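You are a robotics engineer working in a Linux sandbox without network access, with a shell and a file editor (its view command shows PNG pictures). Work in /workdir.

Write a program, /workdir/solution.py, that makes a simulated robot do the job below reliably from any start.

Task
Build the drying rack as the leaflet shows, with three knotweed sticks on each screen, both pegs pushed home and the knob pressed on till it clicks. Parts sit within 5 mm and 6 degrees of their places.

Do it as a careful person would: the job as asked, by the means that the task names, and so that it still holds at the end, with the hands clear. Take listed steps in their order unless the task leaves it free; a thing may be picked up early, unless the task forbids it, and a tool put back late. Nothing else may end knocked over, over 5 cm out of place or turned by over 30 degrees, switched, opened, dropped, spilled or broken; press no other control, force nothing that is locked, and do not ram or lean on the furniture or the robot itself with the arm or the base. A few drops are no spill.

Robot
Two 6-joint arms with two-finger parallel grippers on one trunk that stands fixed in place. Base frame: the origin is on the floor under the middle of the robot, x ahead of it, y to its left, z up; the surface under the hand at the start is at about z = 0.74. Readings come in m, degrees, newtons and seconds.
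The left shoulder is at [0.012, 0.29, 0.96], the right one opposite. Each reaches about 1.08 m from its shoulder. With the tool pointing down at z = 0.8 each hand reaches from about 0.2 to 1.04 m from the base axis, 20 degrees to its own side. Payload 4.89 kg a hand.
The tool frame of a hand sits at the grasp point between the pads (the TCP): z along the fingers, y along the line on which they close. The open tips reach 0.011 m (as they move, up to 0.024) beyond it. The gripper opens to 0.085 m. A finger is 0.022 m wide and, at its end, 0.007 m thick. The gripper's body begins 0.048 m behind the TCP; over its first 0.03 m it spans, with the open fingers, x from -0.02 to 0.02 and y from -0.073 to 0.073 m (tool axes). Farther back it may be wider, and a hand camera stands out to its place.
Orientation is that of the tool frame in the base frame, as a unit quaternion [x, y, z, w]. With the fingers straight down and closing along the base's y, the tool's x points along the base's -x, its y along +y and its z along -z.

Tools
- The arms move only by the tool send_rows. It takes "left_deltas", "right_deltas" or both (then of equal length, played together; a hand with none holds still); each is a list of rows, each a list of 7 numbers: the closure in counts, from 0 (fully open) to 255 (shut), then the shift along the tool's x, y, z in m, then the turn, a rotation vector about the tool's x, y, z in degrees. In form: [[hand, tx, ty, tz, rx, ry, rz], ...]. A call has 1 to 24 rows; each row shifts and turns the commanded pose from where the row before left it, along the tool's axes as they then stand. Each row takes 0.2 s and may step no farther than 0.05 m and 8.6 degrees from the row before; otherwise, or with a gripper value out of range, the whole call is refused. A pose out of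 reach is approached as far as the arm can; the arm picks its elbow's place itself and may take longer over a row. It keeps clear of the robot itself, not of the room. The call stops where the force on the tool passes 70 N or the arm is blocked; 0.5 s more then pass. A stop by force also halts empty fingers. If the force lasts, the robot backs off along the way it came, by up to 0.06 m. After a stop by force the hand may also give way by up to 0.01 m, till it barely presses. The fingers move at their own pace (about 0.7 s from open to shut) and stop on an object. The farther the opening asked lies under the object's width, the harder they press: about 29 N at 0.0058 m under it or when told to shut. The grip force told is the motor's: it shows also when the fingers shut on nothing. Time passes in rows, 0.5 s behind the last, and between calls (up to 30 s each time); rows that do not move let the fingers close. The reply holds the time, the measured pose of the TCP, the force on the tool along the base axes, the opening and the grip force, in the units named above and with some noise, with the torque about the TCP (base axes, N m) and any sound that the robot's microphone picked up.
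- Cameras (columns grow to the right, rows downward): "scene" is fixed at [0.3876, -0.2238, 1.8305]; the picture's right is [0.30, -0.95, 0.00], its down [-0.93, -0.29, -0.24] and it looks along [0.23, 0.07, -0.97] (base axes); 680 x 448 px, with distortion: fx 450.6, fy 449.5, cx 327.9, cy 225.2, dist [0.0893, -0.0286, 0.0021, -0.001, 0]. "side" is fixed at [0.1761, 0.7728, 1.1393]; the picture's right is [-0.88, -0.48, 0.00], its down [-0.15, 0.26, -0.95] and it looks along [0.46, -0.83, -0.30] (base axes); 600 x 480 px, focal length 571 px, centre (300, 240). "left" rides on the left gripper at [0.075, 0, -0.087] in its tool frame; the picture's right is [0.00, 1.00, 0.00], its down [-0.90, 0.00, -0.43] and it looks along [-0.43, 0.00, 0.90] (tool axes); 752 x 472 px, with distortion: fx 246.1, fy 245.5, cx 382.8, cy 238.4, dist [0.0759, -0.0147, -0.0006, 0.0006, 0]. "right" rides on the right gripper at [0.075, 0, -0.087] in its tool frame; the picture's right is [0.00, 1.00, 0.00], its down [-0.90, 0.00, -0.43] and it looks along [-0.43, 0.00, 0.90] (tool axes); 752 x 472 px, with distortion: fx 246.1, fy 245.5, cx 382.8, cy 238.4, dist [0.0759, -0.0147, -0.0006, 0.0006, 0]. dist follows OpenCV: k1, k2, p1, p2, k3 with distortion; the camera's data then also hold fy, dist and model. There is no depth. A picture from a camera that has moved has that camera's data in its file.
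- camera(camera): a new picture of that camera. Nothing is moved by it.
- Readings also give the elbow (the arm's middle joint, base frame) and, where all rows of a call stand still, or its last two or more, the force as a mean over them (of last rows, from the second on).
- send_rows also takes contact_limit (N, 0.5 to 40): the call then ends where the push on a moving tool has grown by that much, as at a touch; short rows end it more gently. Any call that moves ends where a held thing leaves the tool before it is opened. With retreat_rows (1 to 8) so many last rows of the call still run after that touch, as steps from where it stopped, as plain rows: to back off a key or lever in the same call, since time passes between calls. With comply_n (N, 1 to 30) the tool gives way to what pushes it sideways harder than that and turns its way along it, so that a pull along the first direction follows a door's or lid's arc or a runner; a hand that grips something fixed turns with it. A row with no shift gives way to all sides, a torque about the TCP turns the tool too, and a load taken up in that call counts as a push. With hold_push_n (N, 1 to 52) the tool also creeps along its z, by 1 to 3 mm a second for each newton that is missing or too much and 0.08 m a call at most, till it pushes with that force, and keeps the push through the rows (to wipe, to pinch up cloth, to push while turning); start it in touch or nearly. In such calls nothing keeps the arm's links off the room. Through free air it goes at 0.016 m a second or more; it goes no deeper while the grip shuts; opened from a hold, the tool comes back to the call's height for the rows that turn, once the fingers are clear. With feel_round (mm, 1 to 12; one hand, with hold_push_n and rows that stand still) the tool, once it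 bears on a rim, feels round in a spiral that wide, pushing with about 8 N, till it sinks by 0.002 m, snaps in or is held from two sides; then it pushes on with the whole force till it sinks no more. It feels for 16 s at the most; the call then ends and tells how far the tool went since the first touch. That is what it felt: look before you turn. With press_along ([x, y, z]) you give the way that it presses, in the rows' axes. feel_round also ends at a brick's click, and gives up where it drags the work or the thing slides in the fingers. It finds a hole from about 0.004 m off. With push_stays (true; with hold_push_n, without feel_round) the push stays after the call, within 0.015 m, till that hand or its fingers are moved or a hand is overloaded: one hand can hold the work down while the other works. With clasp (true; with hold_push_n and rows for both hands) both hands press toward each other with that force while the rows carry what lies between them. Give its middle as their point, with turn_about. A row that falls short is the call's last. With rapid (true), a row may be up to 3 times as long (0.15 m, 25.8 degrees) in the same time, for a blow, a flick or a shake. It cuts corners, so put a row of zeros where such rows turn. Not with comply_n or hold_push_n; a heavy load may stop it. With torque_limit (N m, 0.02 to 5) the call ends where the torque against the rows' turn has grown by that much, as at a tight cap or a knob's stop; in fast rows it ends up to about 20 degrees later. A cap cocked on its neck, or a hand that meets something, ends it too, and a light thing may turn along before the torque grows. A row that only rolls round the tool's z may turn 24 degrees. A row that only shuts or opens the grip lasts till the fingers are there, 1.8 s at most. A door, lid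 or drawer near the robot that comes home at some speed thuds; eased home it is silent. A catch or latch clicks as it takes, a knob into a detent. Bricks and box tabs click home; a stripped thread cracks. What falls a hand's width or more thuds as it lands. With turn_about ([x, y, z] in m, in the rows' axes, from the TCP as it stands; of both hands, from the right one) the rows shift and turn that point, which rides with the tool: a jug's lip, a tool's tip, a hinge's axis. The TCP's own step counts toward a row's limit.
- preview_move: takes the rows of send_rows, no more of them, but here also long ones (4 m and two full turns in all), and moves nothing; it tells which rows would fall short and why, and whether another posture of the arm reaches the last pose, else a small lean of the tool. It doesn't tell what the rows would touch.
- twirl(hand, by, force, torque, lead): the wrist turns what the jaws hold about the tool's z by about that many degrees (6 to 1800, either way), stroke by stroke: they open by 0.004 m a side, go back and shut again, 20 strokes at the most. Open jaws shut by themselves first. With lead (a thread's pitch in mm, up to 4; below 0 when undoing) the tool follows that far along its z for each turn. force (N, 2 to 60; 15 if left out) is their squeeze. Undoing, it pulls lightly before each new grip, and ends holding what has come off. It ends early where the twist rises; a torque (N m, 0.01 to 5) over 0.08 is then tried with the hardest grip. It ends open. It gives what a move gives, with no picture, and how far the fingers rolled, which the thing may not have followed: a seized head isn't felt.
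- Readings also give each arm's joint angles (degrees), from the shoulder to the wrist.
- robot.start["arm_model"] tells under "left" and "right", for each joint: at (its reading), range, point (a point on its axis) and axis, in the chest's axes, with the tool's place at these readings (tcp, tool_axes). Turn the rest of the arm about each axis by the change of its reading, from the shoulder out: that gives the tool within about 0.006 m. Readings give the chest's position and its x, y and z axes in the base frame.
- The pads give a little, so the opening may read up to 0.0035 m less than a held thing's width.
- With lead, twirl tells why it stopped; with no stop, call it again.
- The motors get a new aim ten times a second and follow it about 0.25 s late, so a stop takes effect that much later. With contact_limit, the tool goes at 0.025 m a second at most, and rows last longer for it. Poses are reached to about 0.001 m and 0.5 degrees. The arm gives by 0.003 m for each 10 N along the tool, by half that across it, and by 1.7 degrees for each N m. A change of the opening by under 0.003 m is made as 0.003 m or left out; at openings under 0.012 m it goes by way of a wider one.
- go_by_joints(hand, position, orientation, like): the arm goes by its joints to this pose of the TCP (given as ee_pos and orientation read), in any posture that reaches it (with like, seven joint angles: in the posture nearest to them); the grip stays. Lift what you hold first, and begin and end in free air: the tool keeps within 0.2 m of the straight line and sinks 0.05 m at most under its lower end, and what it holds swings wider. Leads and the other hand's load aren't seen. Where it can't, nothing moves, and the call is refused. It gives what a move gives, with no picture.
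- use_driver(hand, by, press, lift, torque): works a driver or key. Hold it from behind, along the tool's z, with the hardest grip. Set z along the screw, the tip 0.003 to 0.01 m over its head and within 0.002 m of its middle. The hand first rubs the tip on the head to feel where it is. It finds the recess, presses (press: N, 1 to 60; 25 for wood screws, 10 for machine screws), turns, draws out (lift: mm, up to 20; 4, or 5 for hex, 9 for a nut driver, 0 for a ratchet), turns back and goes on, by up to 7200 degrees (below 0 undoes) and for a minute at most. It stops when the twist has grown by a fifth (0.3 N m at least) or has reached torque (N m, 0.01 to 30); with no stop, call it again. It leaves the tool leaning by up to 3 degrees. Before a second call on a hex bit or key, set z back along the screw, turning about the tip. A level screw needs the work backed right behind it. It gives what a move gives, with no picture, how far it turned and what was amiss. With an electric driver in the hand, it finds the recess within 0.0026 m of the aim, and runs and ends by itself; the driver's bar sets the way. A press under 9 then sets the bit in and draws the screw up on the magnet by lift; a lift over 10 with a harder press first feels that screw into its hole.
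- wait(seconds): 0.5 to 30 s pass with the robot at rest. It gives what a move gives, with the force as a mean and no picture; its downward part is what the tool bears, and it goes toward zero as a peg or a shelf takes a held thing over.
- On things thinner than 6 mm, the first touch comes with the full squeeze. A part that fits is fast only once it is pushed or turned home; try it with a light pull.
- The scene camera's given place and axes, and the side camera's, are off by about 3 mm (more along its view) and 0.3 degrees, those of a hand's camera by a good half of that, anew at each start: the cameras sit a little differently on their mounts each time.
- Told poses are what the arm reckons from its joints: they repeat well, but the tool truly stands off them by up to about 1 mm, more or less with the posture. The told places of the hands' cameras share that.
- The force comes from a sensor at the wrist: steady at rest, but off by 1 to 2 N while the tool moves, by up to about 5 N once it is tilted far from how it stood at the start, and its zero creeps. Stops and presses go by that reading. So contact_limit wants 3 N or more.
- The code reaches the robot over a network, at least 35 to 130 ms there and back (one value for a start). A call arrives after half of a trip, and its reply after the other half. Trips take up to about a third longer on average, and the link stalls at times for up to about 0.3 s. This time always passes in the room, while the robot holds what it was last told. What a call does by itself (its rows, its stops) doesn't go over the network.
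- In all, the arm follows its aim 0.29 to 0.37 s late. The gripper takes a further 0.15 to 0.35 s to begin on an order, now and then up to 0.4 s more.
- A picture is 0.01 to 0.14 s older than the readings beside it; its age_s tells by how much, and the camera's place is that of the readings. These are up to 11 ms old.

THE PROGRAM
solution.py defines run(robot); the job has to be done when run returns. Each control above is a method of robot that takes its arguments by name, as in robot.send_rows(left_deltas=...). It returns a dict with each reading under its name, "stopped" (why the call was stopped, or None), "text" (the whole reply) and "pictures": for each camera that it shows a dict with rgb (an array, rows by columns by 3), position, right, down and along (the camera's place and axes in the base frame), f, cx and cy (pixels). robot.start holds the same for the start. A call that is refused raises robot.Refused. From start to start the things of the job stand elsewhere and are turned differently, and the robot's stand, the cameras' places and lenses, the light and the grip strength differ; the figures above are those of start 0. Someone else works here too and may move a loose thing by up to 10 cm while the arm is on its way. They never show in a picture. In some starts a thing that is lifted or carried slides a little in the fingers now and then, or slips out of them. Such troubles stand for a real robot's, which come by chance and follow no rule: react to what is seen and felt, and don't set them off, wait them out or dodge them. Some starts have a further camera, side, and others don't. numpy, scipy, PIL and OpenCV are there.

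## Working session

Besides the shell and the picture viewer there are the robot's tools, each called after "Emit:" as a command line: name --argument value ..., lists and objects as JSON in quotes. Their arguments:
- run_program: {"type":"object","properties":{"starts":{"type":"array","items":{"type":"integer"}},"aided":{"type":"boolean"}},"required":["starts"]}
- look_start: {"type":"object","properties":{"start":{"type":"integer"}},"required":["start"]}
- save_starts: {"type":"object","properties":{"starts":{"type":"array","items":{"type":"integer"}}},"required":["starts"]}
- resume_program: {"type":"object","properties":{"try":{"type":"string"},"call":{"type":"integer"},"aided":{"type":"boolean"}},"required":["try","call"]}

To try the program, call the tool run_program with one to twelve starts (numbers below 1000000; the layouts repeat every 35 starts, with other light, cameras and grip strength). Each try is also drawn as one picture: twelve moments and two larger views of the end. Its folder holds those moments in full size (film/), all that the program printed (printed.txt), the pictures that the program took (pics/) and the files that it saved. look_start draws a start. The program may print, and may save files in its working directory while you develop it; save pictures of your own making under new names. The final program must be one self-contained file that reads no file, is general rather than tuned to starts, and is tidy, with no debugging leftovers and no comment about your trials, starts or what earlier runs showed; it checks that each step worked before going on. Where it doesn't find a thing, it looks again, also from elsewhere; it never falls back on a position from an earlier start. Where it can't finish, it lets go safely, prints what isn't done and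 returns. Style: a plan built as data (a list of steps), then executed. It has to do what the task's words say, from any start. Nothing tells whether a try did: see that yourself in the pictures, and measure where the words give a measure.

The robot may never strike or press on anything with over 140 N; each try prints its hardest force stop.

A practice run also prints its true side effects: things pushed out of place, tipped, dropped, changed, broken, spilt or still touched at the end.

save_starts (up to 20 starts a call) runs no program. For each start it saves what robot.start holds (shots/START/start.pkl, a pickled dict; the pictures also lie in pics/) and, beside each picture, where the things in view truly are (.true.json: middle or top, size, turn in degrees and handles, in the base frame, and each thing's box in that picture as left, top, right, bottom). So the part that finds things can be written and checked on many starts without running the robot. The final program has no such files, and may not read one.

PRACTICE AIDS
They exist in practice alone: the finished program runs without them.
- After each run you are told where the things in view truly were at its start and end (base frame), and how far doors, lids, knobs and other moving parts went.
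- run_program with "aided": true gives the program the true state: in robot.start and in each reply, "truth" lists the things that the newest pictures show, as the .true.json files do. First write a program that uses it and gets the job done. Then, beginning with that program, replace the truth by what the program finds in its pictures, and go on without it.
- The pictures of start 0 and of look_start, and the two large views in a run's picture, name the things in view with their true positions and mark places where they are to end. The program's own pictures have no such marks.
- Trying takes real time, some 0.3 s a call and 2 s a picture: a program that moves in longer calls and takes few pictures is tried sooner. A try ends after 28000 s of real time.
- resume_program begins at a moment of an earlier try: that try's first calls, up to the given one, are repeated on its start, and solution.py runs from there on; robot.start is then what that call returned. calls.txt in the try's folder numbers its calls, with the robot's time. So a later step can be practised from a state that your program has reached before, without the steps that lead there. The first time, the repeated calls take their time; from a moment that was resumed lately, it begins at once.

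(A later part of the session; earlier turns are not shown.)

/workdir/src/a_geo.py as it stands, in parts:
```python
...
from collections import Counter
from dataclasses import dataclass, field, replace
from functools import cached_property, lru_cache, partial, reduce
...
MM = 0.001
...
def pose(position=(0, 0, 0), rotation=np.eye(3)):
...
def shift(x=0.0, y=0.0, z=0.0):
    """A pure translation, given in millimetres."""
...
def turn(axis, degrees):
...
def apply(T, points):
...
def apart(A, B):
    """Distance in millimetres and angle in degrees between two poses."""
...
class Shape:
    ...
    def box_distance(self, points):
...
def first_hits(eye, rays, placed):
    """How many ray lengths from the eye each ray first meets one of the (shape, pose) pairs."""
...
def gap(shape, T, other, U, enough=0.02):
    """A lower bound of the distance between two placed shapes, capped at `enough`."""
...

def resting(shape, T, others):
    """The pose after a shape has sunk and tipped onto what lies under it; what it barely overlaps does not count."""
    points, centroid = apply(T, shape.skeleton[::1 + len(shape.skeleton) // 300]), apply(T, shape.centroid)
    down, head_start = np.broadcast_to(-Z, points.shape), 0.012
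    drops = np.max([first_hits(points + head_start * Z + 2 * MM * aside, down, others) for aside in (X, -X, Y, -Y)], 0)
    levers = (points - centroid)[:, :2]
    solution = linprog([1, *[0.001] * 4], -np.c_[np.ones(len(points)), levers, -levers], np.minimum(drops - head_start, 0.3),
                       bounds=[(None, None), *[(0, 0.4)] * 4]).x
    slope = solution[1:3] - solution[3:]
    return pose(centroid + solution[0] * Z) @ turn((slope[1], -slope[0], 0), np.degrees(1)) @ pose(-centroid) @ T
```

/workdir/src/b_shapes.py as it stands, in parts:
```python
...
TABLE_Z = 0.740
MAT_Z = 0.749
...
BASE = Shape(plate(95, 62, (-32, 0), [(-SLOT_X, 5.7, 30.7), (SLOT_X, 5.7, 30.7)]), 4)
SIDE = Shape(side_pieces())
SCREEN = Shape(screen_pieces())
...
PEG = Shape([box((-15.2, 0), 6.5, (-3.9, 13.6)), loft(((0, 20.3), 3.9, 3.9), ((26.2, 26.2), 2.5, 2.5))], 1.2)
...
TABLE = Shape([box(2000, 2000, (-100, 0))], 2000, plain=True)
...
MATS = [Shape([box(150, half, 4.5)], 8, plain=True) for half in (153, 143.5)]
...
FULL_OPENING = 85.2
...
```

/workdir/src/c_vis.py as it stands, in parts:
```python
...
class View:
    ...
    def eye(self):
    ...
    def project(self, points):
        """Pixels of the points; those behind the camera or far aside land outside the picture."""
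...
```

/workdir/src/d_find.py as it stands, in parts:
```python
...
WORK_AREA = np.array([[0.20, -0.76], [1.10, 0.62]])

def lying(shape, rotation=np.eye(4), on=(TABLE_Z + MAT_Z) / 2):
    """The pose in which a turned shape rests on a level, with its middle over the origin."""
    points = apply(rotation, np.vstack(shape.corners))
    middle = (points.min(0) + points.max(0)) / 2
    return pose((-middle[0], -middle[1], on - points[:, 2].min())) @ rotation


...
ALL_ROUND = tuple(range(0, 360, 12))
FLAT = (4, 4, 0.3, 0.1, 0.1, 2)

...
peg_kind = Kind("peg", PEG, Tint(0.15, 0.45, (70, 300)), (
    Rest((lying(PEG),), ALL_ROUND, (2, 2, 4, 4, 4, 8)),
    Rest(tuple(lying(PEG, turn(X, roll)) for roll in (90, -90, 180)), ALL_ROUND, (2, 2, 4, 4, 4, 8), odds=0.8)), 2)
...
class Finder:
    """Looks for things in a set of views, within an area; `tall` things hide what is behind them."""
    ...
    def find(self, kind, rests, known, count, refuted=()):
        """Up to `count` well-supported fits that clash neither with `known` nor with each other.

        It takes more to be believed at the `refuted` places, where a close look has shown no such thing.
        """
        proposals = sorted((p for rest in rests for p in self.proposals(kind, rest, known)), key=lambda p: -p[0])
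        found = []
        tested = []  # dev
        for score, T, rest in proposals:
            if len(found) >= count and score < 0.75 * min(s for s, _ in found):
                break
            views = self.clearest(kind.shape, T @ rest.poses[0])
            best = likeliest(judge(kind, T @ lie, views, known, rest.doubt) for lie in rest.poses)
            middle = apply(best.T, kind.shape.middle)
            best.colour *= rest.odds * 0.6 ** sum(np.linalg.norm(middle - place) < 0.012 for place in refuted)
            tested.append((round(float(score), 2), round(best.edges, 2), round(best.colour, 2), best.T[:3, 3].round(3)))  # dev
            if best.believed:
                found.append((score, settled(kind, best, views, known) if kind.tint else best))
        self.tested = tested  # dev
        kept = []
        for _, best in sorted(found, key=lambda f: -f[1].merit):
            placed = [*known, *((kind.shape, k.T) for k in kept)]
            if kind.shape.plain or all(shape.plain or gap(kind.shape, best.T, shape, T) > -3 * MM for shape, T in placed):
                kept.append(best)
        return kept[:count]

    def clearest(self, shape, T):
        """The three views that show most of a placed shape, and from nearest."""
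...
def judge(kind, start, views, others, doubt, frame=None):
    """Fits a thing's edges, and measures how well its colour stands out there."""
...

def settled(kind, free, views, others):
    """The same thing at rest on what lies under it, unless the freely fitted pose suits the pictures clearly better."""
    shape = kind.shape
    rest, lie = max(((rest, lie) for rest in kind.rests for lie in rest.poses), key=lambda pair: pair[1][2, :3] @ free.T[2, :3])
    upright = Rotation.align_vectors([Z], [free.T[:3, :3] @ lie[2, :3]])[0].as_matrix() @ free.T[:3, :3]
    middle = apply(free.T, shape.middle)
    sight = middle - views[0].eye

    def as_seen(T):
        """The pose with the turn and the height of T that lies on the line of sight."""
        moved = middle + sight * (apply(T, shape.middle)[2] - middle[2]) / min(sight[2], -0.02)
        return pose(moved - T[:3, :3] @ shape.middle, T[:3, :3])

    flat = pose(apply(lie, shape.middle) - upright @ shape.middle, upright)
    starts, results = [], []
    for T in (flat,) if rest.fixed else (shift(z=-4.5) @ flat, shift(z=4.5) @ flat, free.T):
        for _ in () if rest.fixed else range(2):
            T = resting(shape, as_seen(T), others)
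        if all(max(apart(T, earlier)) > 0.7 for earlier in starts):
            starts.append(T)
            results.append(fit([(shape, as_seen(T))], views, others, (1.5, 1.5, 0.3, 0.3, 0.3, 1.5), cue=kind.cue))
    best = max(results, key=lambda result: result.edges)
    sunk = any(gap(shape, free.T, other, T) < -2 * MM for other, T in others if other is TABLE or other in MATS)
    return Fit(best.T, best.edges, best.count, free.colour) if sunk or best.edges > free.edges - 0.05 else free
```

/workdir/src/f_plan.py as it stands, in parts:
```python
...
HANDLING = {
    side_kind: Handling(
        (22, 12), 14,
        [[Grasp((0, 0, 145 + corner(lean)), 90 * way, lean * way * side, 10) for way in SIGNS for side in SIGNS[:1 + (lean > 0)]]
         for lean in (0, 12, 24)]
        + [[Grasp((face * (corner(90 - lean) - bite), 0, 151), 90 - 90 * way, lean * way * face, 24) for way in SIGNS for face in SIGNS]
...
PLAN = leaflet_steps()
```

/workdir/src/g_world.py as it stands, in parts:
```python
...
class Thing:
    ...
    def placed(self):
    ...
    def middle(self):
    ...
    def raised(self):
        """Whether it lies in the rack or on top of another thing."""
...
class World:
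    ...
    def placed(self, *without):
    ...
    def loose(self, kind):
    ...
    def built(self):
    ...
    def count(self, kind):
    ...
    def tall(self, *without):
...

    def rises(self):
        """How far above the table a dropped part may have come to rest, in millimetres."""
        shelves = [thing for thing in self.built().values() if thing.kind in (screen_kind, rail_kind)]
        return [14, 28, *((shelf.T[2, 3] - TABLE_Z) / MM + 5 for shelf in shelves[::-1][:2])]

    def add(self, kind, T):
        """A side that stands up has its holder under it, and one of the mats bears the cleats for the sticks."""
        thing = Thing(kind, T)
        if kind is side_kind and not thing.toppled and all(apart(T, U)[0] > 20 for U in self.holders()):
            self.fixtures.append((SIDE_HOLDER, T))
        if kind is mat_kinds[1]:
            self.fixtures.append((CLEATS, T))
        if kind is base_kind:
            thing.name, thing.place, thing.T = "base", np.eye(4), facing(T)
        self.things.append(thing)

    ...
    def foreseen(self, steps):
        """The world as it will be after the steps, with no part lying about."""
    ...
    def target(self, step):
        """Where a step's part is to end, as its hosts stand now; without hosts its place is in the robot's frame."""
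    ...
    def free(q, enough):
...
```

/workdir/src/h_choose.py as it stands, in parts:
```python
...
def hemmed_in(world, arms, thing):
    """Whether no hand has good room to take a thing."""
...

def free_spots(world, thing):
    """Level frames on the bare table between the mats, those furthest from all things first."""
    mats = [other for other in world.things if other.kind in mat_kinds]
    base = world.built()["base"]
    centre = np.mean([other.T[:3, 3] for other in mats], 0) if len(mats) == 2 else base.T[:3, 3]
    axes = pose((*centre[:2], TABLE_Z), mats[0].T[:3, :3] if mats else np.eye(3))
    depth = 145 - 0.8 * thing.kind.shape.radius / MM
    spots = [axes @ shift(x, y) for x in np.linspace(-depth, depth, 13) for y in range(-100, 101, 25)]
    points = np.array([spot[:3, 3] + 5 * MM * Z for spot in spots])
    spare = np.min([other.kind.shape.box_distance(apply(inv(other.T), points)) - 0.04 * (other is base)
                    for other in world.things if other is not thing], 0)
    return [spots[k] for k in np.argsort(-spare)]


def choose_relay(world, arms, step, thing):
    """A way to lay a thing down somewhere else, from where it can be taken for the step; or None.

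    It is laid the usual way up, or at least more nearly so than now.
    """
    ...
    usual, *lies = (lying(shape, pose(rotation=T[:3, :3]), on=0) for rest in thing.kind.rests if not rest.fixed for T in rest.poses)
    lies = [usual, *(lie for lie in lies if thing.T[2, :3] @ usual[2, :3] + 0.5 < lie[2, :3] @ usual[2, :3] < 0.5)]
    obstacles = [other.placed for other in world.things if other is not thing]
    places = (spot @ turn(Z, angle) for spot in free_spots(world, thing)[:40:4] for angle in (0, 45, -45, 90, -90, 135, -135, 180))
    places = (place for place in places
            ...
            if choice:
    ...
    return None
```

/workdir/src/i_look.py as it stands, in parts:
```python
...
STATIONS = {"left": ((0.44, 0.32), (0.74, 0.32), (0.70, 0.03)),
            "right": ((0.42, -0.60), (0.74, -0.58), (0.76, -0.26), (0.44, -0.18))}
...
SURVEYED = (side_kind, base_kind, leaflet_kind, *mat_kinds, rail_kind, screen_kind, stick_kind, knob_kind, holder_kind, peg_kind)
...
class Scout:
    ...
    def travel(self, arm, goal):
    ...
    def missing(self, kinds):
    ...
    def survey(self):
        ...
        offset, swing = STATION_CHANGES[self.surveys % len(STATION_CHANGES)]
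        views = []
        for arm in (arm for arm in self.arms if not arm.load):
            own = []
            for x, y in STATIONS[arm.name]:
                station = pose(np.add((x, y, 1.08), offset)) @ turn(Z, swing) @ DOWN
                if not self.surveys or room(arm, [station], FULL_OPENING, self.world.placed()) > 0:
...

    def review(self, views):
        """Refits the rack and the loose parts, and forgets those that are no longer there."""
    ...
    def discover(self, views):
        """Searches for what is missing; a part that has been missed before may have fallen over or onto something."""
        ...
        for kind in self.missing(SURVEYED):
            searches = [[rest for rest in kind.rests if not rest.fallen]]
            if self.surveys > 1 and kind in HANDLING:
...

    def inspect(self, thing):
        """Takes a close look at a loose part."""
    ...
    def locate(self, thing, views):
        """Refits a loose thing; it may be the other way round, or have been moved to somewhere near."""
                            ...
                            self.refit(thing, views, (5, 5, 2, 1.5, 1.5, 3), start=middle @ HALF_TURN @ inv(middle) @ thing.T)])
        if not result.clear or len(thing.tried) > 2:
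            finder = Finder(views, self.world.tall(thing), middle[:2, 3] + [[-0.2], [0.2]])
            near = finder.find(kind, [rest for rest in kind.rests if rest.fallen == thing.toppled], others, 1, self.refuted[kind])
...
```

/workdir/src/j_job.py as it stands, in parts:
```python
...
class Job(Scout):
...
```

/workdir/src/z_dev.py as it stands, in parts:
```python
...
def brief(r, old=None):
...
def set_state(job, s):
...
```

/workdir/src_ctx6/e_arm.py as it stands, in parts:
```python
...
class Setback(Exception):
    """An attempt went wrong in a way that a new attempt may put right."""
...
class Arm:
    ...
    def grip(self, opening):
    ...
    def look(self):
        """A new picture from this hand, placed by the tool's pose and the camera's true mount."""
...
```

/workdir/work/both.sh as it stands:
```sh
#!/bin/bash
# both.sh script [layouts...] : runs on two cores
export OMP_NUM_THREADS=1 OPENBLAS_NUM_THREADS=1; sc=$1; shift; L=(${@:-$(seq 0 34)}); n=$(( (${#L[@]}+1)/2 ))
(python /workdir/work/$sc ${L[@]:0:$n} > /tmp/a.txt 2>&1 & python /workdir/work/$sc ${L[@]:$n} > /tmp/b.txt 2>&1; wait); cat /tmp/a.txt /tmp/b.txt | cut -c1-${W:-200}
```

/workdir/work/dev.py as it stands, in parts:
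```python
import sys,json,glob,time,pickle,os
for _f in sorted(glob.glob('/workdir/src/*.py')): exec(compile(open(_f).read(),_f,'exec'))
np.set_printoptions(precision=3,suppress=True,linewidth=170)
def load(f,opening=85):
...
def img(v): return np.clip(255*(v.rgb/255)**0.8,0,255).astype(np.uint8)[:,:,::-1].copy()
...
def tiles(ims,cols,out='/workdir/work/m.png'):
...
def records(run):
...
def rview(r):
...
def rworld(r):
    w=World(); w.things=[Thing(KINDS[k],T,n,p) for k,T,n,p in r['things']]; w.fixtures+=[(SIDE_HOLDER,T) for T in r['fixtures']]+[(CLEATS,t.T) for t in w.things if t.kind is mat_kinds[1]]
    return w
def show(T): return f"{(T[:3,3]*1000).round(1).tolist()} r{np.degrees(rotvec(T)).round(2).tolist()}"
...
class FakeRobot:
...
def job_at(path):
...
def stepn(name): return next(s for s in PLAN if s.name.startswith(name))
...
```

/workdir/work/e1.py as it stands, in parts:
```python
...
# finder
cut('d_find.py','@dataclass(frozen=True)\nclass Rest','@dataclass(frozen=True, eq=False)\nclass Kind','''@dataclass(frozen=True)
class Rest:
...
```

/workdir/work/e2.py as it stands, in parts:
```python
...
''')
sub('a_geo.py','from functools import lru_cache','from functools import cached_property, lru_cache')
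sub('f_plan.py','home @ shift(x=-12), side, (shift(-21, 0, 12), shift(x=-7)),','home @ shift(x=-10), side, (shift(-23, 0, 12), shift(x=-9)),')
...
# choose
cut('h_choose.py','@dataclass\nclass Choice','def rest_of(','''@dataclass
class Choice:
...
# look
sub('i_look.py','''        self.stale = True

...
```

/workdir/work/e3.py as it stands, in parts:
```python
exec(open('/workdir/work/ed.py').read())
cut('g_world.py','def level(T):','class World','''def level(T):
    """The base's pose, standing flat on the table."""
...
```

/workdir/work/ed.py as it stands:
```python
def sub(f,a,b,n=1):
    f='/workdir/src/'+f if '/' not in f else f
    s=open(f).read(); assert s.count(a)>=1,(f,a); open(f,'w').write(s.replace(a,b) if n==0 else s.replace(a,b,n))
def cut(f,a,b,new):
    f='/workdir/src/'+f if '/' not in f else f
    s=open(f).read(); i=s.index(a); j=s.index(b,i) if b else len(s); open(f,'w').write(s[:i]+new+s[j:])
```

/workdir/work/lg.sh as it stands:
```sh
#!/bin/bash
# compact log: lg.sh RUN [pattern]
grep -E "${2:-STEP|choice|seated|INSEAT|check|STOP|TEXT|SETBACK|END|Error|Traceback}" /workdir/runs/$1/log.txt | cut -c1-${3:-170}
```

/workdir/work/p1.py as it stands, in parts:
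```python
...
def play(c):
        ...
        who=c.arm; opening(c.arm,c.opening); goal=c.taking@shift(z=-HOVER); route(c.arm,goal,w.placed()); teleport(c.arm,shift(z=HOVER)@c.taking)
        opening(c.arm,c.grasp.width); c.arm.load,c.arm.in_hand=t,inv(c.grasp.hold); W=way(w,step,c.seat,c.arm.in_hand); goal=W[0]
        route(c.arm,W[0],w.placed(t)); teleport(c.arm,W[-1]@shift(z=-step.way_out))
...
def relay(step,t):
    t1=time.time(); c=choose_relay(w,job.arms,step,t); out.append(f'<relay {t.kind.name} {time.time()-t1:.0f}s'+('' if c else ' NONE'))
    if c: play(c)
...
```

```bash
cd /workdir; cat > work/e4.py <<'E'
exec(open('/workdir/work/ed.py').read())
cut('a_geo.py','def resting(',None,'''def resting(shape, T, others, level=True):
    """The pose after a shape has sunk and tipped onto what lies under it; what it barely overlaps does not count.

    If it is `level` already, it tips only on uneven ground.
    """
    points, centroid = apply(T, shape.skeleton[::1 + len(shape.skeleton) // 400]), apply(T, shape.centroid)
    down, head_start = np.broadcast_to(-Z, points.shape), 0.012
    drops = np.max([first_hits(points + head_start * Z + 2 * MM * aside, down, others) for aside in (X, -X, Y, -Y)], 0)
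    drops = np.minimum(drops - head_start, 0.3)
    steepest = 0 if level and np.ptp(points[:, 2] - drops) < MM else 0.4
    levers = (points - centroid)[:, :2]
    rise, *slopes = linprog([1, *[MM] * 4], -np.c_[np.ones(len(points)), levers, -levers], drops,
                            bounds=[(None, None), *[(0, steepest)] * 4]).x
    along_x, along_y = np.subtract(slopes[:2], slopes[2:])
    return pose(centroid + rise * Z) @ turn((along_y, -along_x, 0), np.degrees(1)) @ pose(-centroid) @ T
''')
cut('d_find.py','    starts, results = [], []\n','        if all(max(apart(T, earlier))','''    guesses = [shift(z=-4.5) @ flat, shift(z=4.5) @ flat] + [free.T] * bool(apart(flat, free.T)[1] > 6)
    starts, results = [], []
    for T in [flat] if rest.fixed else guesses:
        for _ in () if rest.fixed else range(2):
            T = resting(shape, as_seen(T), others, apart(flat, T)[1] < 0.5)
''')
sub('d_find.py','FLAT = (4, 4, 0.3, 0.1, 0.1, 2)','FLAT = (4, 4, 0.01, 0.01, 0.01, 2)')
E
python work/e4.py; timeout 550 work/both.sh f10.py 027_start173 026_start154 026_start109 026_start111; cat > work/d1.py <<'E'
exec(open('/workdir/work/dev.py').read())
note=lambda *a:print(*a)
job=job_at('/workdir/work/lay/28.pkl'); w=job.world
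for t in w.loose(screen_kind):
    print(show(t.T), hemmed_in(w.foreseen(PLAN),job.arms,t))
t=w.loose(screen_kind)[0]
usual=lying(SCREEN,np.eye(4),on=0)
obstacles = [other.placed for other in w.things if other is not t]
for s in free_spots(w,t)[:40:4]: print(show(s),[round(min(gap(SCREEN,s@turn(Z,a)@usual,*o) for o in obstacles)*1000) for a in (0,45,90)])
E
python work/d1.py
```

```text
start173 mat [511.9 127.8 744.5] 0.0 old [512.1 125.7 743.2] 0.1
start173 stick [ 683.3 -400.7  753.4] 6.8 old [ 682.7 -401.6  756.3] 0.1
start154 stick [717.  -84.7 747.7] 0.0 old [717.5 -85.5 742.7] 2.9
start154 stick [ 910.1 -327.7  747.8] 0.0 old [ 912.6 -327.9  747.9] 0.1
start109 stick [ 782.4 -204.3  756.9] 0.0 old [ 784.8 -204.7  756.6] 0.1
start111 screen [552.7  63.  758.4] 5.7 old [553.   63.7 759.9] 0.8
start111 knob [587.1 370.3 762.5] 88.9 old [586.9 370.  763.9] 96.2
start111 peg [916.9 181.4 748.7] 0.0 old [919.4 184.2 746.3] 90.0
[638.3, 234.8, 749.1] r[0.05, -0.09, -90.69] False
[670.5, 87.5, 748.5] r[-0.18, 0.12, -3.07] True
[438.8, 36.8, 747.9] r[-0.26, -0.03, 68.98] False
[483.2, -137.5, 740.1] r[-0.03, 0.08, -0.84] [-1, -5, -5]
[495.5, -137.7, 740.1] r[-0.03, 0.08, -0.84] [-5, -7, -7]
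[507.5, -162.9, 740.1] r[-0.03, 0.08, -0.84] [-7, -16, -7]
[508.9, -62.9, 740.0] r[-0.03, 0.08, -0.84] [-5, -9, -4]
[519.8, -163.0, 740.1] r[-0.03, 0.08, -0.84] [-8, -16, -14]
[521.2, -63.0, 740.0] r[-0.03, 0.08, -0.84] [-16, -9, -15]
[507.1, -187.9, 740.1] r[-0.03, 0.08, -0.84] [-7, -6, -5]
[497.0, -37.7, 740.0] r[-0.03, 0.08, -0.84] [-4, -8, -4]
[519.0, -213.0, 740.1] r[-0.03, 0.08, -0.84] [-7, -11, -5]
[532.4, -138.2, 740.0] r[-0.03, 0.08, -0.84] [-13, -16, -15]
```

```bash
cd /workdir; sed "s#/workdir/src/#/workdir/src_ctx6/#; s#+\[(CLEATS,t.T) for t in w.things if t.kind is mat_kinds\[1\]\]##" work/dev.py > work/dev_old.py; sed 's#dev.py#dev_old.py#; s#{l\[5\]}#{c.grasp}#; s#c.grasp.width#HANDLING[step.kind].width#; s#c.grasp.hold#c.hold#' work/p1.py > work/p1_old.py; work/both.sh p1_old.py 25 28
```

```text
25 <relay screen 0s NONE > | r0 r1 l0 l0 l0~ l0 l2 l0 l0 r0 l3~ r0 r0 r2 r0 r2 l0 l4 34s
28 <relay screen 0s NONE > | r1 r0 r0 r0 r0~ r0 r3 r0 r0 r0 <relay screen 1s NONE > [NO top screen] r0 r0 r0~ r0 r0 r0 r3 39s
```

View /workdir/shots/28/pics/000_scene.png

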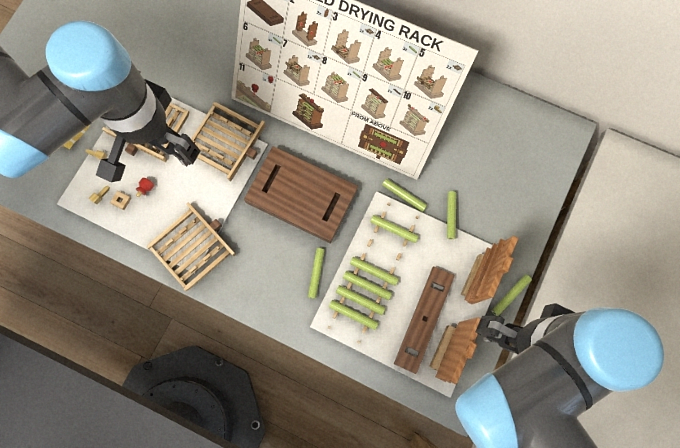

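```bash
cd /workdir; work/lg.sh 024_start133 "STEP.*(screen cpu|room)|relay|SETBACK|END|found screen" 150 | grep -v stick; echo; work/lg.sh 025_start133 "STEP|relay|SETBACK|END|choice" 150 | head -12; echo;  work/lg.sh 026_start130 "relay|SETBACK|END" 150
```

```text
[0] STEP make room round the base cpu 0 real 0
[17] found screen e0.60 c0.82 n777 at [439.4, 37.4, 749.7] h68.5
[17] found screen e0.59 c0.79 n1357 at [671.2, 88.7, 748.6] h-3.1
[17] found screen e0.57 c0.76 n1340 at [639.4, 234.7, 749.0] h-90.8
[17] relay screen [ 0.418 -0.136]
[65] STEP fit the bottom screen cpu 29 real 248
[68] SETBACK fit the bottom screen the screen is not where it was
[68] STEP fit the bottom screen cpu 29 real 259
[85] found screen e0.66 c0.64 n1103 at [442.9, -126.5, 740.5] h43.1
[149] STEP fit the middle screen cpu 54 real 498
[217] STEP fit the top screen cpu 74 real 707
[230] SETBACK fit the top screen row 1 steps farther than a row can; nothing moved
[230] STEP fit the top screen cpu 75 real 748
[243] SETBACK fit the top screen row 1 steps farther than a row can; nothing moved
[243] STEP fit the top screen cpu 76 real 776
[326] SETBACK fit the rail the fingers met something on their way
[331] SETBACK fit the rail the fingers met something on their way
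[435] END cpu 99 real 1385

[217] STEP fit the top screen cpu 1 real 512
[217] choice left wanted -1.0 grasp 3 spin 0 opening 22 seat 0
[243] STEP fit the front stick of the top screen cpu 4 real 588
[243] choice left wanted 1.4 grasp 0 spin 0 opening 30 seat 13
[262] STEP fit the middle stick of the top screen cpu 7 real 632
[262] choice left wanted 1.4 grasp 0 spin 1 opening 30 seat 0
[282] STEP fit the back stick of the top screen cpu 13 real 688
[282] choice right wanted 0.3 grasp 0 spin 0 opening 20 seat 1
[303] STEP fit the rail cpu 15 real 741
[303] choice right wanted 1.4 grasp 0 spin 0 opening 52 seat 1
[322] STEP fit the first peg cpu 17 real 805
[322] END cpu 17 real 805

[26] relay screen None
[248] SETBACK fit the top screen the rack is not where it was
[270] SETBACK fit the top screen the rack is not where it was
[292] SETBACK fit the top screen the rack is not where it was
[312] SETBACK fit the top screen the rack is not where it was
[333] SETBACK fit the top screen the rack is not where it was
[355] SETBACK fit the top screen the rack is not where it was
[563] END cpu 106 real 1522
```

```bash
cd /workdir; work/lg.sh 026_start130 "top screen|choice|rack e|pic" 130 | awk -F'[][]' '$2>=228 && $2<=250 || $2>355 && $2<385'
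```

```text
[231]   pic r told-tool [0.23, -0.8, 1.49] 0.1
[231] rack e0.56 c0.00 n280 at [734.3, -98.1, 771.4] h176.4 d[0.4, 0.0, -0.6] r[0.0, -0.1, 0.1]
[231] STEP fit the top screen cpu 70 real 664
[231] choice left wanted 0.3 grasp 3 spin 0 opening 32 seat 0
[239]   pic l told-tool [0.22, -0.97, -0.78] 0.13
[244]   pic l told-tool [0.22, -0.82, -1.06] 0.08
[248]   pic l told-tool [-0.06, -0.57, -0.32] 0.13
[248] rack e0.22 c0.00 n50 at [733.6, -98.7, 772.0] h176.9 d[-0.7, -0.6, -0.0] r[-0.0, 0.0, 0.5]
[248] SETBACK fit the top screen the rack is not where it was
[248] STEP fit the top screen cpu 72 real 705
[356] STEP fit the top screen cpu 81 real 978
[361]   pic r told-tool [0.44, -0.85, 0.73] 0.19
[364]   pic r told-tool [0.21, -0.73, 0.42] 0.09
[367]   pic r told-tool [0.33, -1.02, 1.12] 0.06
[370]   pic r told-tool [0.43, -0.64, 0.73] 0.05
[375]   pic l told-tool [-0.09, -0.84, -0.78] 0.06
[375] rack e0.20 c0.00 n43 at [734.0, -98.2, 772.0] h176.8 d[-0.3, -0.1, -0.0] r[-0.0, 0.0, 0.4]
[377]   pic l told-tool [0.34, -0.81, -0.8] 0.12
[377] rack e0.29 c0.00 n65 at [733.1, -97.9, 772.0] h176.9 d[-1.2, 0.2, -0.0] r[-0.0, 0.0, 0.4]
[382]   pic l told-tool [0.0, -0.96, -0.68] 0.08
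[382] rack e0.47 c0.00 n436 at [734.0, -97.9, 771.0] h176.7 d[0.9, -0.0, -1.0] r[-0.0, -0.1, -0.1]
[382] check fit the top screen True [ 0.5 -0.3  0.2  0.3 -0.6  0.1]
[382] STEP fit the front stick of the top screen cpu 84 real 1048
[382] choice left wanted 0.3 grasp 0 spin 1 opening 20 seat 12
```

```bash
cd /workdir; cat > work/e5.py <<'E'
exec(open('/workdir/work/ed.py').read())
cut('h_choose.py','def free_spots(','def choose_relay(','''def free_spots(world, thing):
    """Level frames on the mats and on the table between them, those furthest from all other things first."""
    mats = [other for other in world.things if other.kind in mat_kinds]
    centre = np.mean([mat.middle for mat in mats], 0) if len(mats) == 2 else world.built()["base"].middle
    axes = pose((*centre[:2], MAT_Z), mats[0].T[:3, :3] if mats else np.eye(3))
    depth, width = np.array([0.145, 0.42 if len(mats) == 2 else 0.2]) - 0.8 * thing.kind.shape.radius
    grid = itertools.product(np.linspace(-depth, depth, 13), np.linspace(-width, width, 61), [0])
    points = np.vstack([apply(axes, np.array(list(grid))), (*thing.middle[:2], MAT_Z)])
    spare = np.min([shape.box_distance(apply(inv(T), points)) - 0.02 * (shape is BASE)
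                    for shape, T in world.placed(thing) if shape not in (TABLE, *MATS)], 0)
    while spare.max() > 0.02:
        point = points[spare.argmax()]
        spare[np.linalg.norm(points - point, axis=1) < 0.03] = 0
        on_mat = any((np.abs(apply(inv(mat.T), point)) < mat.kind.shape.high - 0.02)[:2].all() for mat in mats)
        yield pose((*point[:2], MAT_Z if on_mat else TABLE_Z), axes[:3, :3])


''')
cut('h_choose.py','    obstacles = [other.placed for other in world.things if other is not thing]\n    places','        for lie in lies if','''    places = (spot @ turn(Z, angle) for spot in free_spots(world, thing) for angle in (0, 180, 90, -90, 45, -45, 135, -135))
    places = (place for place in places if all(gap(shape, shift(z=3) @ place @ usual, other, T) > (2 if other.plain else 8) * MM
                                               for other, T in world.placed(thing)))
    for place in itertools.islice(places, 32):
''')
E
python work/e5.py; sed -i "s/out.append(f'<relay {t.kind.name} {time.time()-t1:.0f}s'+('' if c else ' NONE'))/out.append(f'<relay {t.kind.name} {time.time()-t1:.0f}s'+(show(c.step.place) if c else ' NONE'))/" work/p1.py; W=250 work/both.sh p1.py 25 28 14 15 17 31 6 20
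```

```text
25 <relay screen 0s[734.2, 80.4, 749.0] r[-0.0, 0.15, -0.03] l0 > | r0 r0 l0 l0 l0~ r0 l2 r0 r0 r0 l3 r0 r0 r2 r0 r2 l0 l4 36s
28 <relay screen 0s[634.1, 83.0, 749.0] r[0.13, 0.05, 179.16] l0 > | r0 r0 r0 r0 r0~ r0 l0 r0 r0 r0 r3 l0 l0 r0~ r0 r0 r0 r3 39s
14 <relay stick 1s[675.9, 171.4, 749.0] r[0.14, 0.12, 0.78] r0 > | r1 r0 r0 r0 r0~ r0 l0 l0 l0 l0 l2 l0 l0 l0 r0 l0 l16 l0 40s
15 <relay stick 0s[349.4, -262.4, 740.0] r[-0.14, 0.08, 0.02] l0 > | r0 r0 r0 r0 r0~ r0 l0 l0 r0 r0 r0~ r0 r0~ r0 r0 l0 l0 l4 40s
17 <relay stick 0s[602.2, -148.6, 740.0] r[-0.13, 0.03, -1.32] r0 > | r0 r0 l0 l0 r0~ r0 l0 l0 r0 r0 l2 r0 r0 r0 r0 r0 r8 r0 34s
31 <relay stick 1s[461.0, -173.3, 740.0] r[-0.1, -0.01, -4.0] r0 > | r0 r0 l0 l0 l0~ r0 l0 r0 r0 r0~ l0 r0 r0~ r0 r0 r0 r2~ r0 37s
6 | r0 r0 r0 r0 r0~ r0 l0 r0 r0 r0 r0 r0 r0 r0 r0 l0 <relay peg 0s[774.8, 312.1, 749.0] r[0.01, 0.02, -0.03] l6 > l4 l3 39s
20 | r0 r0 r0 r0 r0~ r0 r0 r0 r0 r0 r0 r0~ r0 r0~ r0 l0 r0 <relay knob 3s[733.8, 245.4, 749.0] r[-0.18, -0.18, -179.54] l6 > l3 44s
```

```bash
cd /workdir; cat > work/f11.py <<'E'
# f11.py RUN first last : replay review+discover on the survey pictures in that call range
exec(open('/workdir/work/dev.py').read())
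note=lambda *a:print(*a) if a[0] in ('found','near','rack') else None
run,a,b=sys.argv[1],int(sys.argv[2]),int(sys.argv[3])
A=records(run); cs=[c for c in sorted(A) if a<=c<=b]
job=Job(FakeRobot(pickle.load(open(f'/workdir/runs/{run}/state_0.pkl','rb'))['start'])); set_state(job,A[cs[-1]]); job.surveys+=1
V=[rview(A[c]) for c in cs]; print(cs,'missing',[k.name for k in job.missing(SURVEYED)])
t=time.process_time(); job.review(V); print('review %.0f'%(time.process_time()-t),[k.name for k in job.missing(SURVEYED)])
t=time.process_time(); job.discover(V); print('discover %.0f'%(time.process_time()-t),[k.name for k in job.missing(SURVEYED)])
E
work/lg.sh 027_start147 "pic|SETB" 40 | head -20 | tr '\n' ' '; echo; work/lg.sh 027_start155 "SETB|found" 90 | tail -22; work/lg.sh 027_start171 "pic" 12 | awk -F'[][]' '$2>170 && $2<200' | tr '\n' ' '
```

```text
[5]   pic l told-tool [-0.49, -0.38, -0. [8]   pic l told-tool [-0.52, -0.28, -0. [11]   pic l told-tool [-0.73, -0.1, -0. [17]   pic r told-tool [-0.44, -0.49, 0. [20]   pic r told-tool [-0.19, -0.57, 0. [23]   pic r told-tool [-0.53, -0.56, 0. [26]   pic r told-tool [-0.8, -0.44, 0.5 [30]   pic r told-tool [-0.35, -0.82, 0. [34] SETBACK fit the first side the side [40]   pic l told-tool [-0.87, -0.1, -0. [43]   pic l told-tool [-0.45, -0.22, -0 [46]   pic l told-tool [-0.89, -0.32, -0 [52]   pic r told-tool [-0.57, -0.31, 0. [55]   pic r told-tool [-0.71, -0.39, 1. [58]   pic r told-tool [-0.53, 0.08, 0.9 [61]   pic r told-tool [-0.89, 0.02, 1.2 [66]   pic l told-tool [-0.54, -0.24, -0 [69]   pic l told-tool [-0.5, -0.18, -0. [72]   pic l told-tool [-0.5, -0.42, -0. [78]   pic r told-tool [-0.57, -0.23, 0. 
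[26] found stick e0.56 c0.92 n248 at [424.0, -364.0, 756.9] h87.1
[26] found stick e0.56 c0.89 n341 at [345.8, -134.0, 748.5] h64.1
[26] found stick e0.59 c0.82 n327 at [517.3, -368.4, 756.9] h87.2
[26] found stick e0.53 c0.88 n248 at [486.4, -366.8, 756.8] h86.9
[26] found stick e0.52 c0.79 n373 at [547.4, -370.1, 756.9] h86.9
[26] found knob e0.74 c0.73 n275 at [421.9, 181.4, 765.1] h148.8
[26] found knob holder e0.49 c0.79 n224 at [372.8, 170.4, 749.0] h-0.2
[26] found peg e0.53 c0.80 n468 at [738.3, 135.8, 743.7] h11.5
[26] found peg e0.49 c0.85 n293 at [371.6, 270.1, 753.1] h-104.7
[387] SETBACK push home the first peg the peg is not in its place
[438] found peg e0.44 c0.52 n113 at [388.6, 399.4, 743.9] h-83.9
[474] SETBACK fit the first peg the peg does not go in
[516] SETBACK fit the first peg the peg does not go in
[529] SETBACK fit the first peg the peg is not where it was
[555] found peg e0.41 c0.59 n108 at [389.2, 400.2, 743.9] h-84.2
[561] SETBACK fit the first peg the peg is not where it was
[611] found peg e0.44 c0.53 n113 at [388.8, 395.3, 743.9] h-82.2
[617] SETBACK fit the first peg the peg is not where it was
[642] found peg e0.44 c0.61 n103 at [388.3, 400.2, 743.9] h-83.5
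[648] SETBACK fit the first peg the peg is not where it was
[698] found peg e0.43 c0.52 n113 at [388.2, 394.2, 752.9] h-82.8
[704] SETBACK fit the first peg the peg is not where it was
[171]   pic  [175]   pic  [185]   pic  [188]   pic  [191]   pic  [197]   pic  [199]   pic  
```

```bash
cd /workdir; export OMP_NUM_THREADS=1; (python work/f11.py 027_start147 40 61; python work/f11.py 027_start171 185 191) > /tmp/a.txt 2>&1 & work/lg.sh 027_start155 "pic" 12 | awk -F'[][]' '$2>387 && $2<440 {printf "%s ",$2}'; python work/f11.py 027_start155 388 413; python work/f11.py 027_start155 414 438; wait; cat /tmp/a.txt
```

```text
391 394 397 403 406 409 412 417 420 423 429 432 435 438 [391, 394, 397, 403, 406, 409, 412] missing ['peg']
rack e0.45 c0.00 n2178 at [520.3, -150.0, 773.6] h-97.4 d[0.5, 0.3, 1.6] r[-0.0, 0.0, -0.1]
review 1 ['peg']
discover 20 ['peg']
[417, 420, 423, 429, 432, 435, 438] missing ['peg']
rack e0.45 c0.00 n1923 at [521.3, -150.9, 771.5] h-97.5 d[1.4, -0.6, -0.5] r[-0.0, -0.1, -0.1]
review 1 ['peg']
found peg e0.44 c0.52 n113 at [388.6, 399.4, 743.9] h-83.9
discover 4 []
[40, 43, 46, 52, 55, 58, 61] missing ['side']
review 7 ['side']
found side e0.60 c0.86 n432 at [686.2, -540.8, 774.8] h89.7
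discover 4 []
[185, 188, 191] missing ['knob holder']
near []
near []
near []
near []
near []
near []
near []
near []
near []
near []
near []
near []
review 4 ['knob holder']
discover 1 ['knob holder']
```

```bash
cd /workdir; cat > work/k3.py <<'E'
exec(open('/workdir/work/dev.py').read())
A=records('027_start155'); ims=[]
for c in (397,409,412,423,435,438):
    r=A[c]; v=rview(r); w=rworld(r); rail=w.built()['rail']
    p=v.project(apply(rail.T,np.array([[-0.085,0,0.015],[0.085,0,0.015]]))); m=p.mean(0).astype(int); h=int(np.abs(p[0]-p[1]).max()*0.7)
    A2=np.array([[1,0,h-m[0]],[0,1,h-m[1]]])*(250/h)
    im=cv2.warpAffine(img(v),A2,(500,500),flags=cv2.INTER_CUBIC); cv2.putText(im,str(c),(3,20),0,0.7,(0,0,255),2); ims.append(im)
tiles(ims,3)
E
python work/k3.py; sed -i "s/if a\[0\] in ('found','near','rack')/if a[0] in ('found','rack') or a[0]=='near' and a[1] or a[:2]==('refit','base')/" work/f11.py; python work/f11.py 027_start171 185 191
```

```text
[185, 188, 191] missing ['knob holder']
refit base e0.00 c0.00 n0 at [635.8, -207.3, 772.0] h-90.6 d[0.0, 0.0, 0.0] r[0.0, 0.0, -0.0]
refit base e0.00 c0.00 n0 at [635.8, -207.3, 772.0] h-90.6 d[0.0, 0.0, 0.0] r[0.0, 0.0, -0.0]
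refit base e0.00 c0.00 n0 at [635.8, -207.3, 772.0] h89.4 d[0.0, 0.0, 0.0] r[0.0, 0.0, 180.0]
review 9 ['knob holder']
discover 1 ['knob holder']
```

View /workdir/work/m.png

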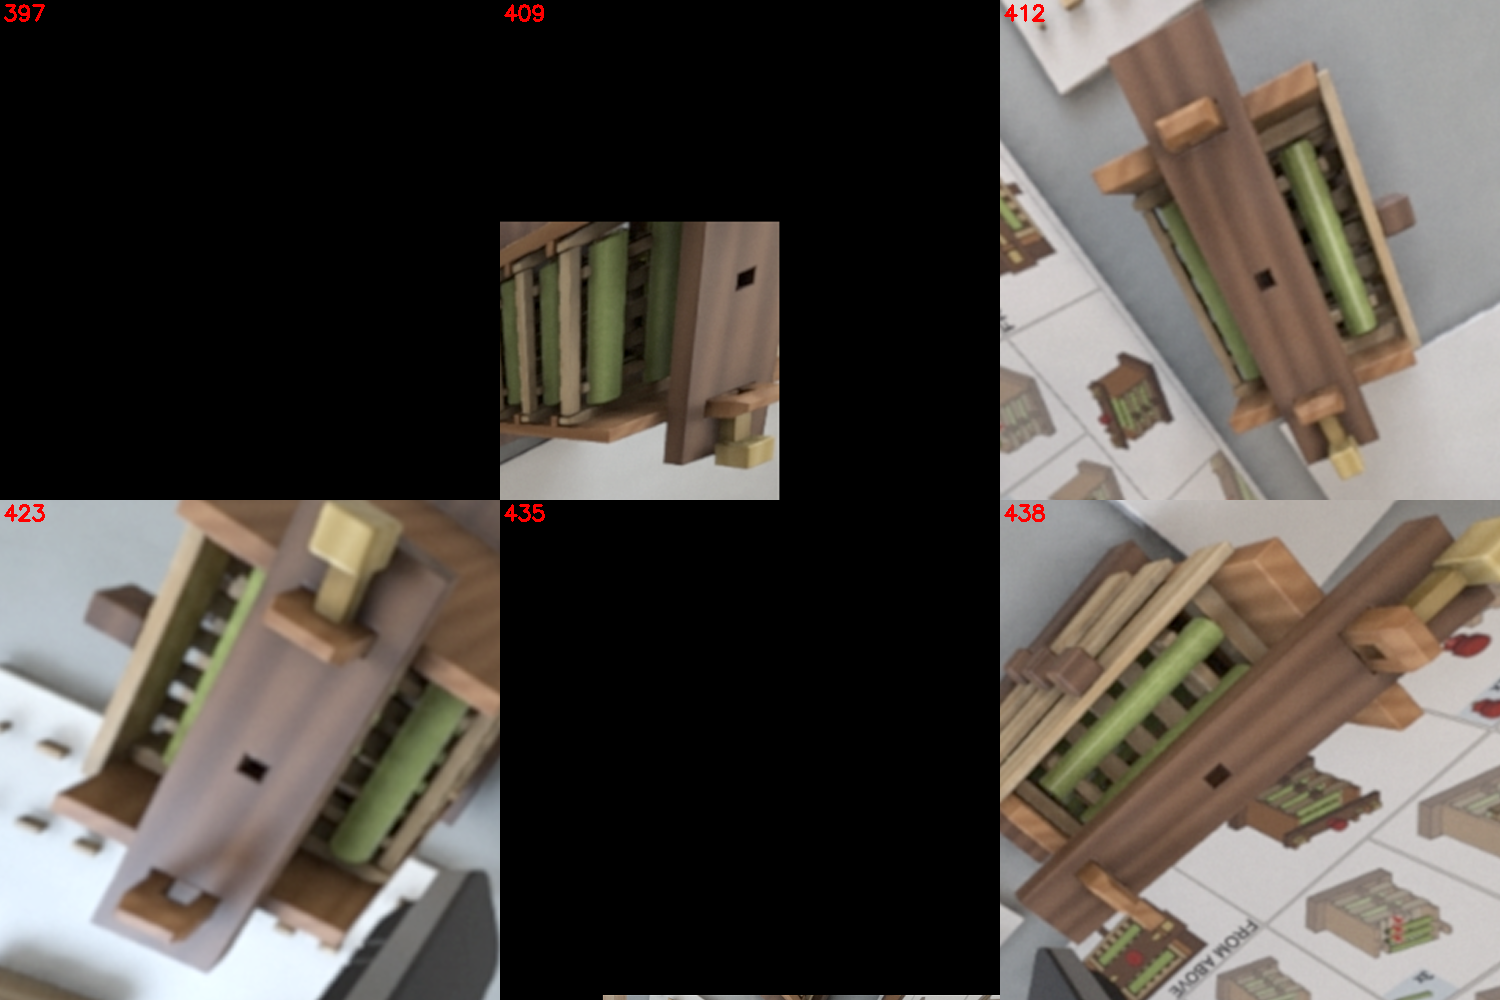

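```bash
cd /workdir; cat > work/d2.py <<'E'
exec(open('/workdir/work/dev.py').read())
A=records('027_start155')
for a,b in ((388,413),(414,438)):
    cs=[c for c in sorted(A) if a<=c<=b]; w=rworld(A[cs[-1]]); V=[rview(A[c]) for c in cs]
    F=Finder(V,w.tall()); print(w.rises(), apply(w.built()['rail'].T,np.array([-0.09,0,0.016])),apply(w.built()['rail'].T,np.array([0.09,0,0.016])))
    r=F.find(peg_kind,[r.raised(w.rises()[2]) for r in peg_kind.rests],w.placed(),1); print(F.tested[:6],[brief(x) for x in r])
    side=w.built()['first side']; st=stepn('first peg'); T=w.target(st)@shift(x=-12)
    views=F.clearest(PEG,T); j=judge(peg_kind,T,views,w.placed(),(4,2,2,3,3,4)); print(brief(j,T))
E
python work/d2.py
```

```text
[14, 28, 52.10000000000003, 136.50000000000006] [ 0.531 -0.061  0.929] [ 0.508 -0.24   0.929]
[(0.47, 0.34, 0.4, array([ 0.398, -0.56 ,  0.802])), (0.46, 0.39, 0.33, array([ 0.398, -0.56 ,  0.804])), (0.44, 0.36, 0.37, array([ 0.504, -0.543,  0.788])), (0.44, 0.33, 0.39, array([ 0.356, -0.557,  0.802])), (0.42, 0.35, 0.22, array([ 0.577, -0.147,  0.809])), (0.41, 0.37, 0.31, array([ 0.496, -0.541,  0.781]))] []
e0.46 c0.79 n375 at [530.4, -59.1, 930.6] h-93.7 d[-1.1, -1.1, 1.2] r[3.0, 0.1, 3.7]
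[14, 28, 52.10000000000003, 136.50000000000006] [ 0.531 -0.061  0.929] [ 0.508 -0.24   0.929]
[(0.64, 0.33, 0.36, array([0.386, 0.403, 0.803])), (0.63, 0.25, 0.32, array([0.468, 0.469, 0.8  ])), (0.62, 0.27, 0.21, array([0.465, 0.466, 0.801])), (0.6, 0.23, 0.35, array([0.51 , 0.403, 0.802])), (0.6, 0.22, 0.35, array([0.498, 0.417, 0.804])), (0.57, 0.36, 0.3, array([0.41 , 0.327, 0.802]))] []
e0.47 c0.93 n278 at [531.5, -59.6, 928.8] h-93.5 d[0.0, -1.6, -0.6] r[1.0, -2.1, 3.9]
```

```bash
cd /workdir; cat > work/e6.py <<'E'
exec(open('/workdir/work/ed.py').read())
cut('g_world.py','    def rises(','    def add(','''    def ledges(self):
        """Where a dropped part may have come to rest above the table: the rise in millimetres, and the area."""
        shelves = [thing for thing in self.built().values() if thing.kind in (screen_kind, rail_kind)]
        return [(14, WORK_AREA), (28, WORK_AREA),
                *(((shelf.T[2, 3] - TABLE_Z) / MM + 6, around(shelf.middle, 0.16)) for shelf in shelves)]

''')
sub('d_find.py','''def lying(''','''def around(point, reach):
    return point[:2] + [[-reach], [reach]]


def lying(''')
cut('i_look.py','            searches = [[rest','    def inspect(','''            searches = [([rest for rest in kind.rests if not rest.fallen], WORK_AREA)]
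            if self.surveys > 1 and kind in HANDLING:
                searches.append(([rest for rest in kind.rests if rest.fallen], WORK_AREA))
                searches += [([rest.raised(rise) for rest in kind.rests if not rest.fixed], area) for rise, area in world.ledges()]
            for rests, area in searches:
                wanted = kind.count - world.count(kind)
                if wanted and rests:
                    for found in Finder(views, world.tall(), area).find(kind, rests, world.placed(), wanted, self.refuted[kind]):
                        note("found", kind.name, brief(found))  # dev
                        world.add(kind, found.T)

''')
sub('i_look.py','middle[:2, 3] + [[-0.2], [0.2]]','around(thing.middle, 0.2)')
sub('i_look.py','        if not result.clear or len(thing.tried) > 2:','        if result.count > 30 and not result.clear or len(thing.tried) > 2:')
sub('d_find.py','''            if kind.shape.plain or all(shape.plain or gap(kind.shape, best.T, shape, T) > -3 * MM for shape, T in placed):
                kept.append(best)''','''            if kind.shape.plain or plausible(kind.shape, best.T, placed):
                kept.append(best)''')
sub('d_find.py','''def settled(''','''def plausible(shape, T, others):
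    """Whether a thing neither lies inside another nor floats."""
    apart_from_all = all(other.plain or gap(shape, T, other, U) > -3 * MM for other, U in others)
    return apart_from_all and (shape is SIDE or any(gap(shape, T, other, U) < 0.012 for other, U in others))


def settled(''')
cut('i_look.py','        views = []\n        for arm in (arm for arm in self.arms if not arm.load):','                station = pose(','''        views, free = [], [arm for arm in self.arms if not arm.load]
        for arm in free:
            own, spots = [], list(STATIONS[arm.name])
            if self.world.built() and arm is free[-1]:
                spots.append(self.world.built()["base"].middle[:2] - 0.7 * np.array(offset[:2]))
            for x, y in spots:
''')
E
python work/e6.py; export OMP_NUM_THREADS=1;  python work/f11.py 027_start155 388 413 & python work/f11.py 027_start155 414 438; wait; sed -n '/def survey/,/def review/p' src/i_look.py
```

```text
[417, 420, 423, 429, 432, 435, 438] missing ['peg']
rack e0.45 c0.00 n1923 at [521.3, -150.9, 771.5] h-97.5 d[1.4, -0.6, -0.5] r[-0.0, -0.1, -0.1]
review 1 ['peg']
found peg e0.44 c0.52 n113 at [388.6, 399.4, 743.9] h-83.9
discover 4 []
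[391, 394, 397, 403, 406, 409, 412] missing ['peg']
rack e0.45 c0.00 n2178 at [520.3, -150.0, 773.6] h-97.4 d[0.5, 0.3, 1.6] r[-0.0, 0.0, -0.1]
review 1 ['peg']
found peg e0.47 c0.57 n379 at [530.3, -59.1, 930.7] h-93.6
discover 19 []
    def survey(self):
        """Looks over the whole table, each time from other places, and brings the world up to date."""
        offset, swing = STATION_CHANGES[self.surveys % len(STATION_CHANGES)]
        views, free = [], [arm for arm in self.arms if not arm.load]
        for arm in free:
            own, spots = [], list(STATIONS[arm.name])
            if self.world.built() and arm is free[-1]:
                spots.append(self.world.built()["base"].middle[:2] - 0.7 * np.array(offset[:2]))
            for x, y in spots:
                station = pose(np.add((x, y, 1.08), offset)) @ turn(Z, swing) @ DOWN
                if not self.surveys or room(arm, [station], FULL_OPENING, self.world.placed()) > 0:
                    self.travel(arm, station)
                    arm.grip(FULL_OPENING)
                    own.append(arm.look())
            if arm.mount is None:
                arm.mount = calibrated_mount(own)
                for view in own:
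                    view.T = view.T @ inv(CAMERA_MOUNT) @ arm.mount
            views += own
        self.surveys += 1
        self.stale = False
        self.review(views)
        self.discover(views)

    def review(self, views):
```

```bash
cd /workdir; cat > work/e7.py <<'E'
exec(open('/workdir/work/ed.py').read())
sub('d_find.py','''(shape is SIDE or any(gap(shape, T, other, U) < 0.012 for other, U in others))''','''any(gap(shape, T, other, U) < 0.015 for other, U in others)''')
sub('i_look.py','''                    self.travel(arm, station)
                    arm.grip(FULL_OPENING)
                    own.append(arm.look())
            if arm.mount is None:''','''                    with suppress(Setback):
                        self.travel(arm, station)
                        arm.grip(FULL_OPENING)
                        own.append(arm.look())
            if arm.mount is None and own:''')
sub('i_look.py','''        self.surveys += 1
        self.stale = False
''','''        self.surveys += 1
        self.stale = not views
        if self.stale:
            raise Setback("no hand can look over the table")
''')
sub('a_geo.py','from dataclasses','from contextlib import suppress\nfrom dataclasses')
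E
python work/e7.py; python work/build.py
```

```text
built 2133 lines dev
```

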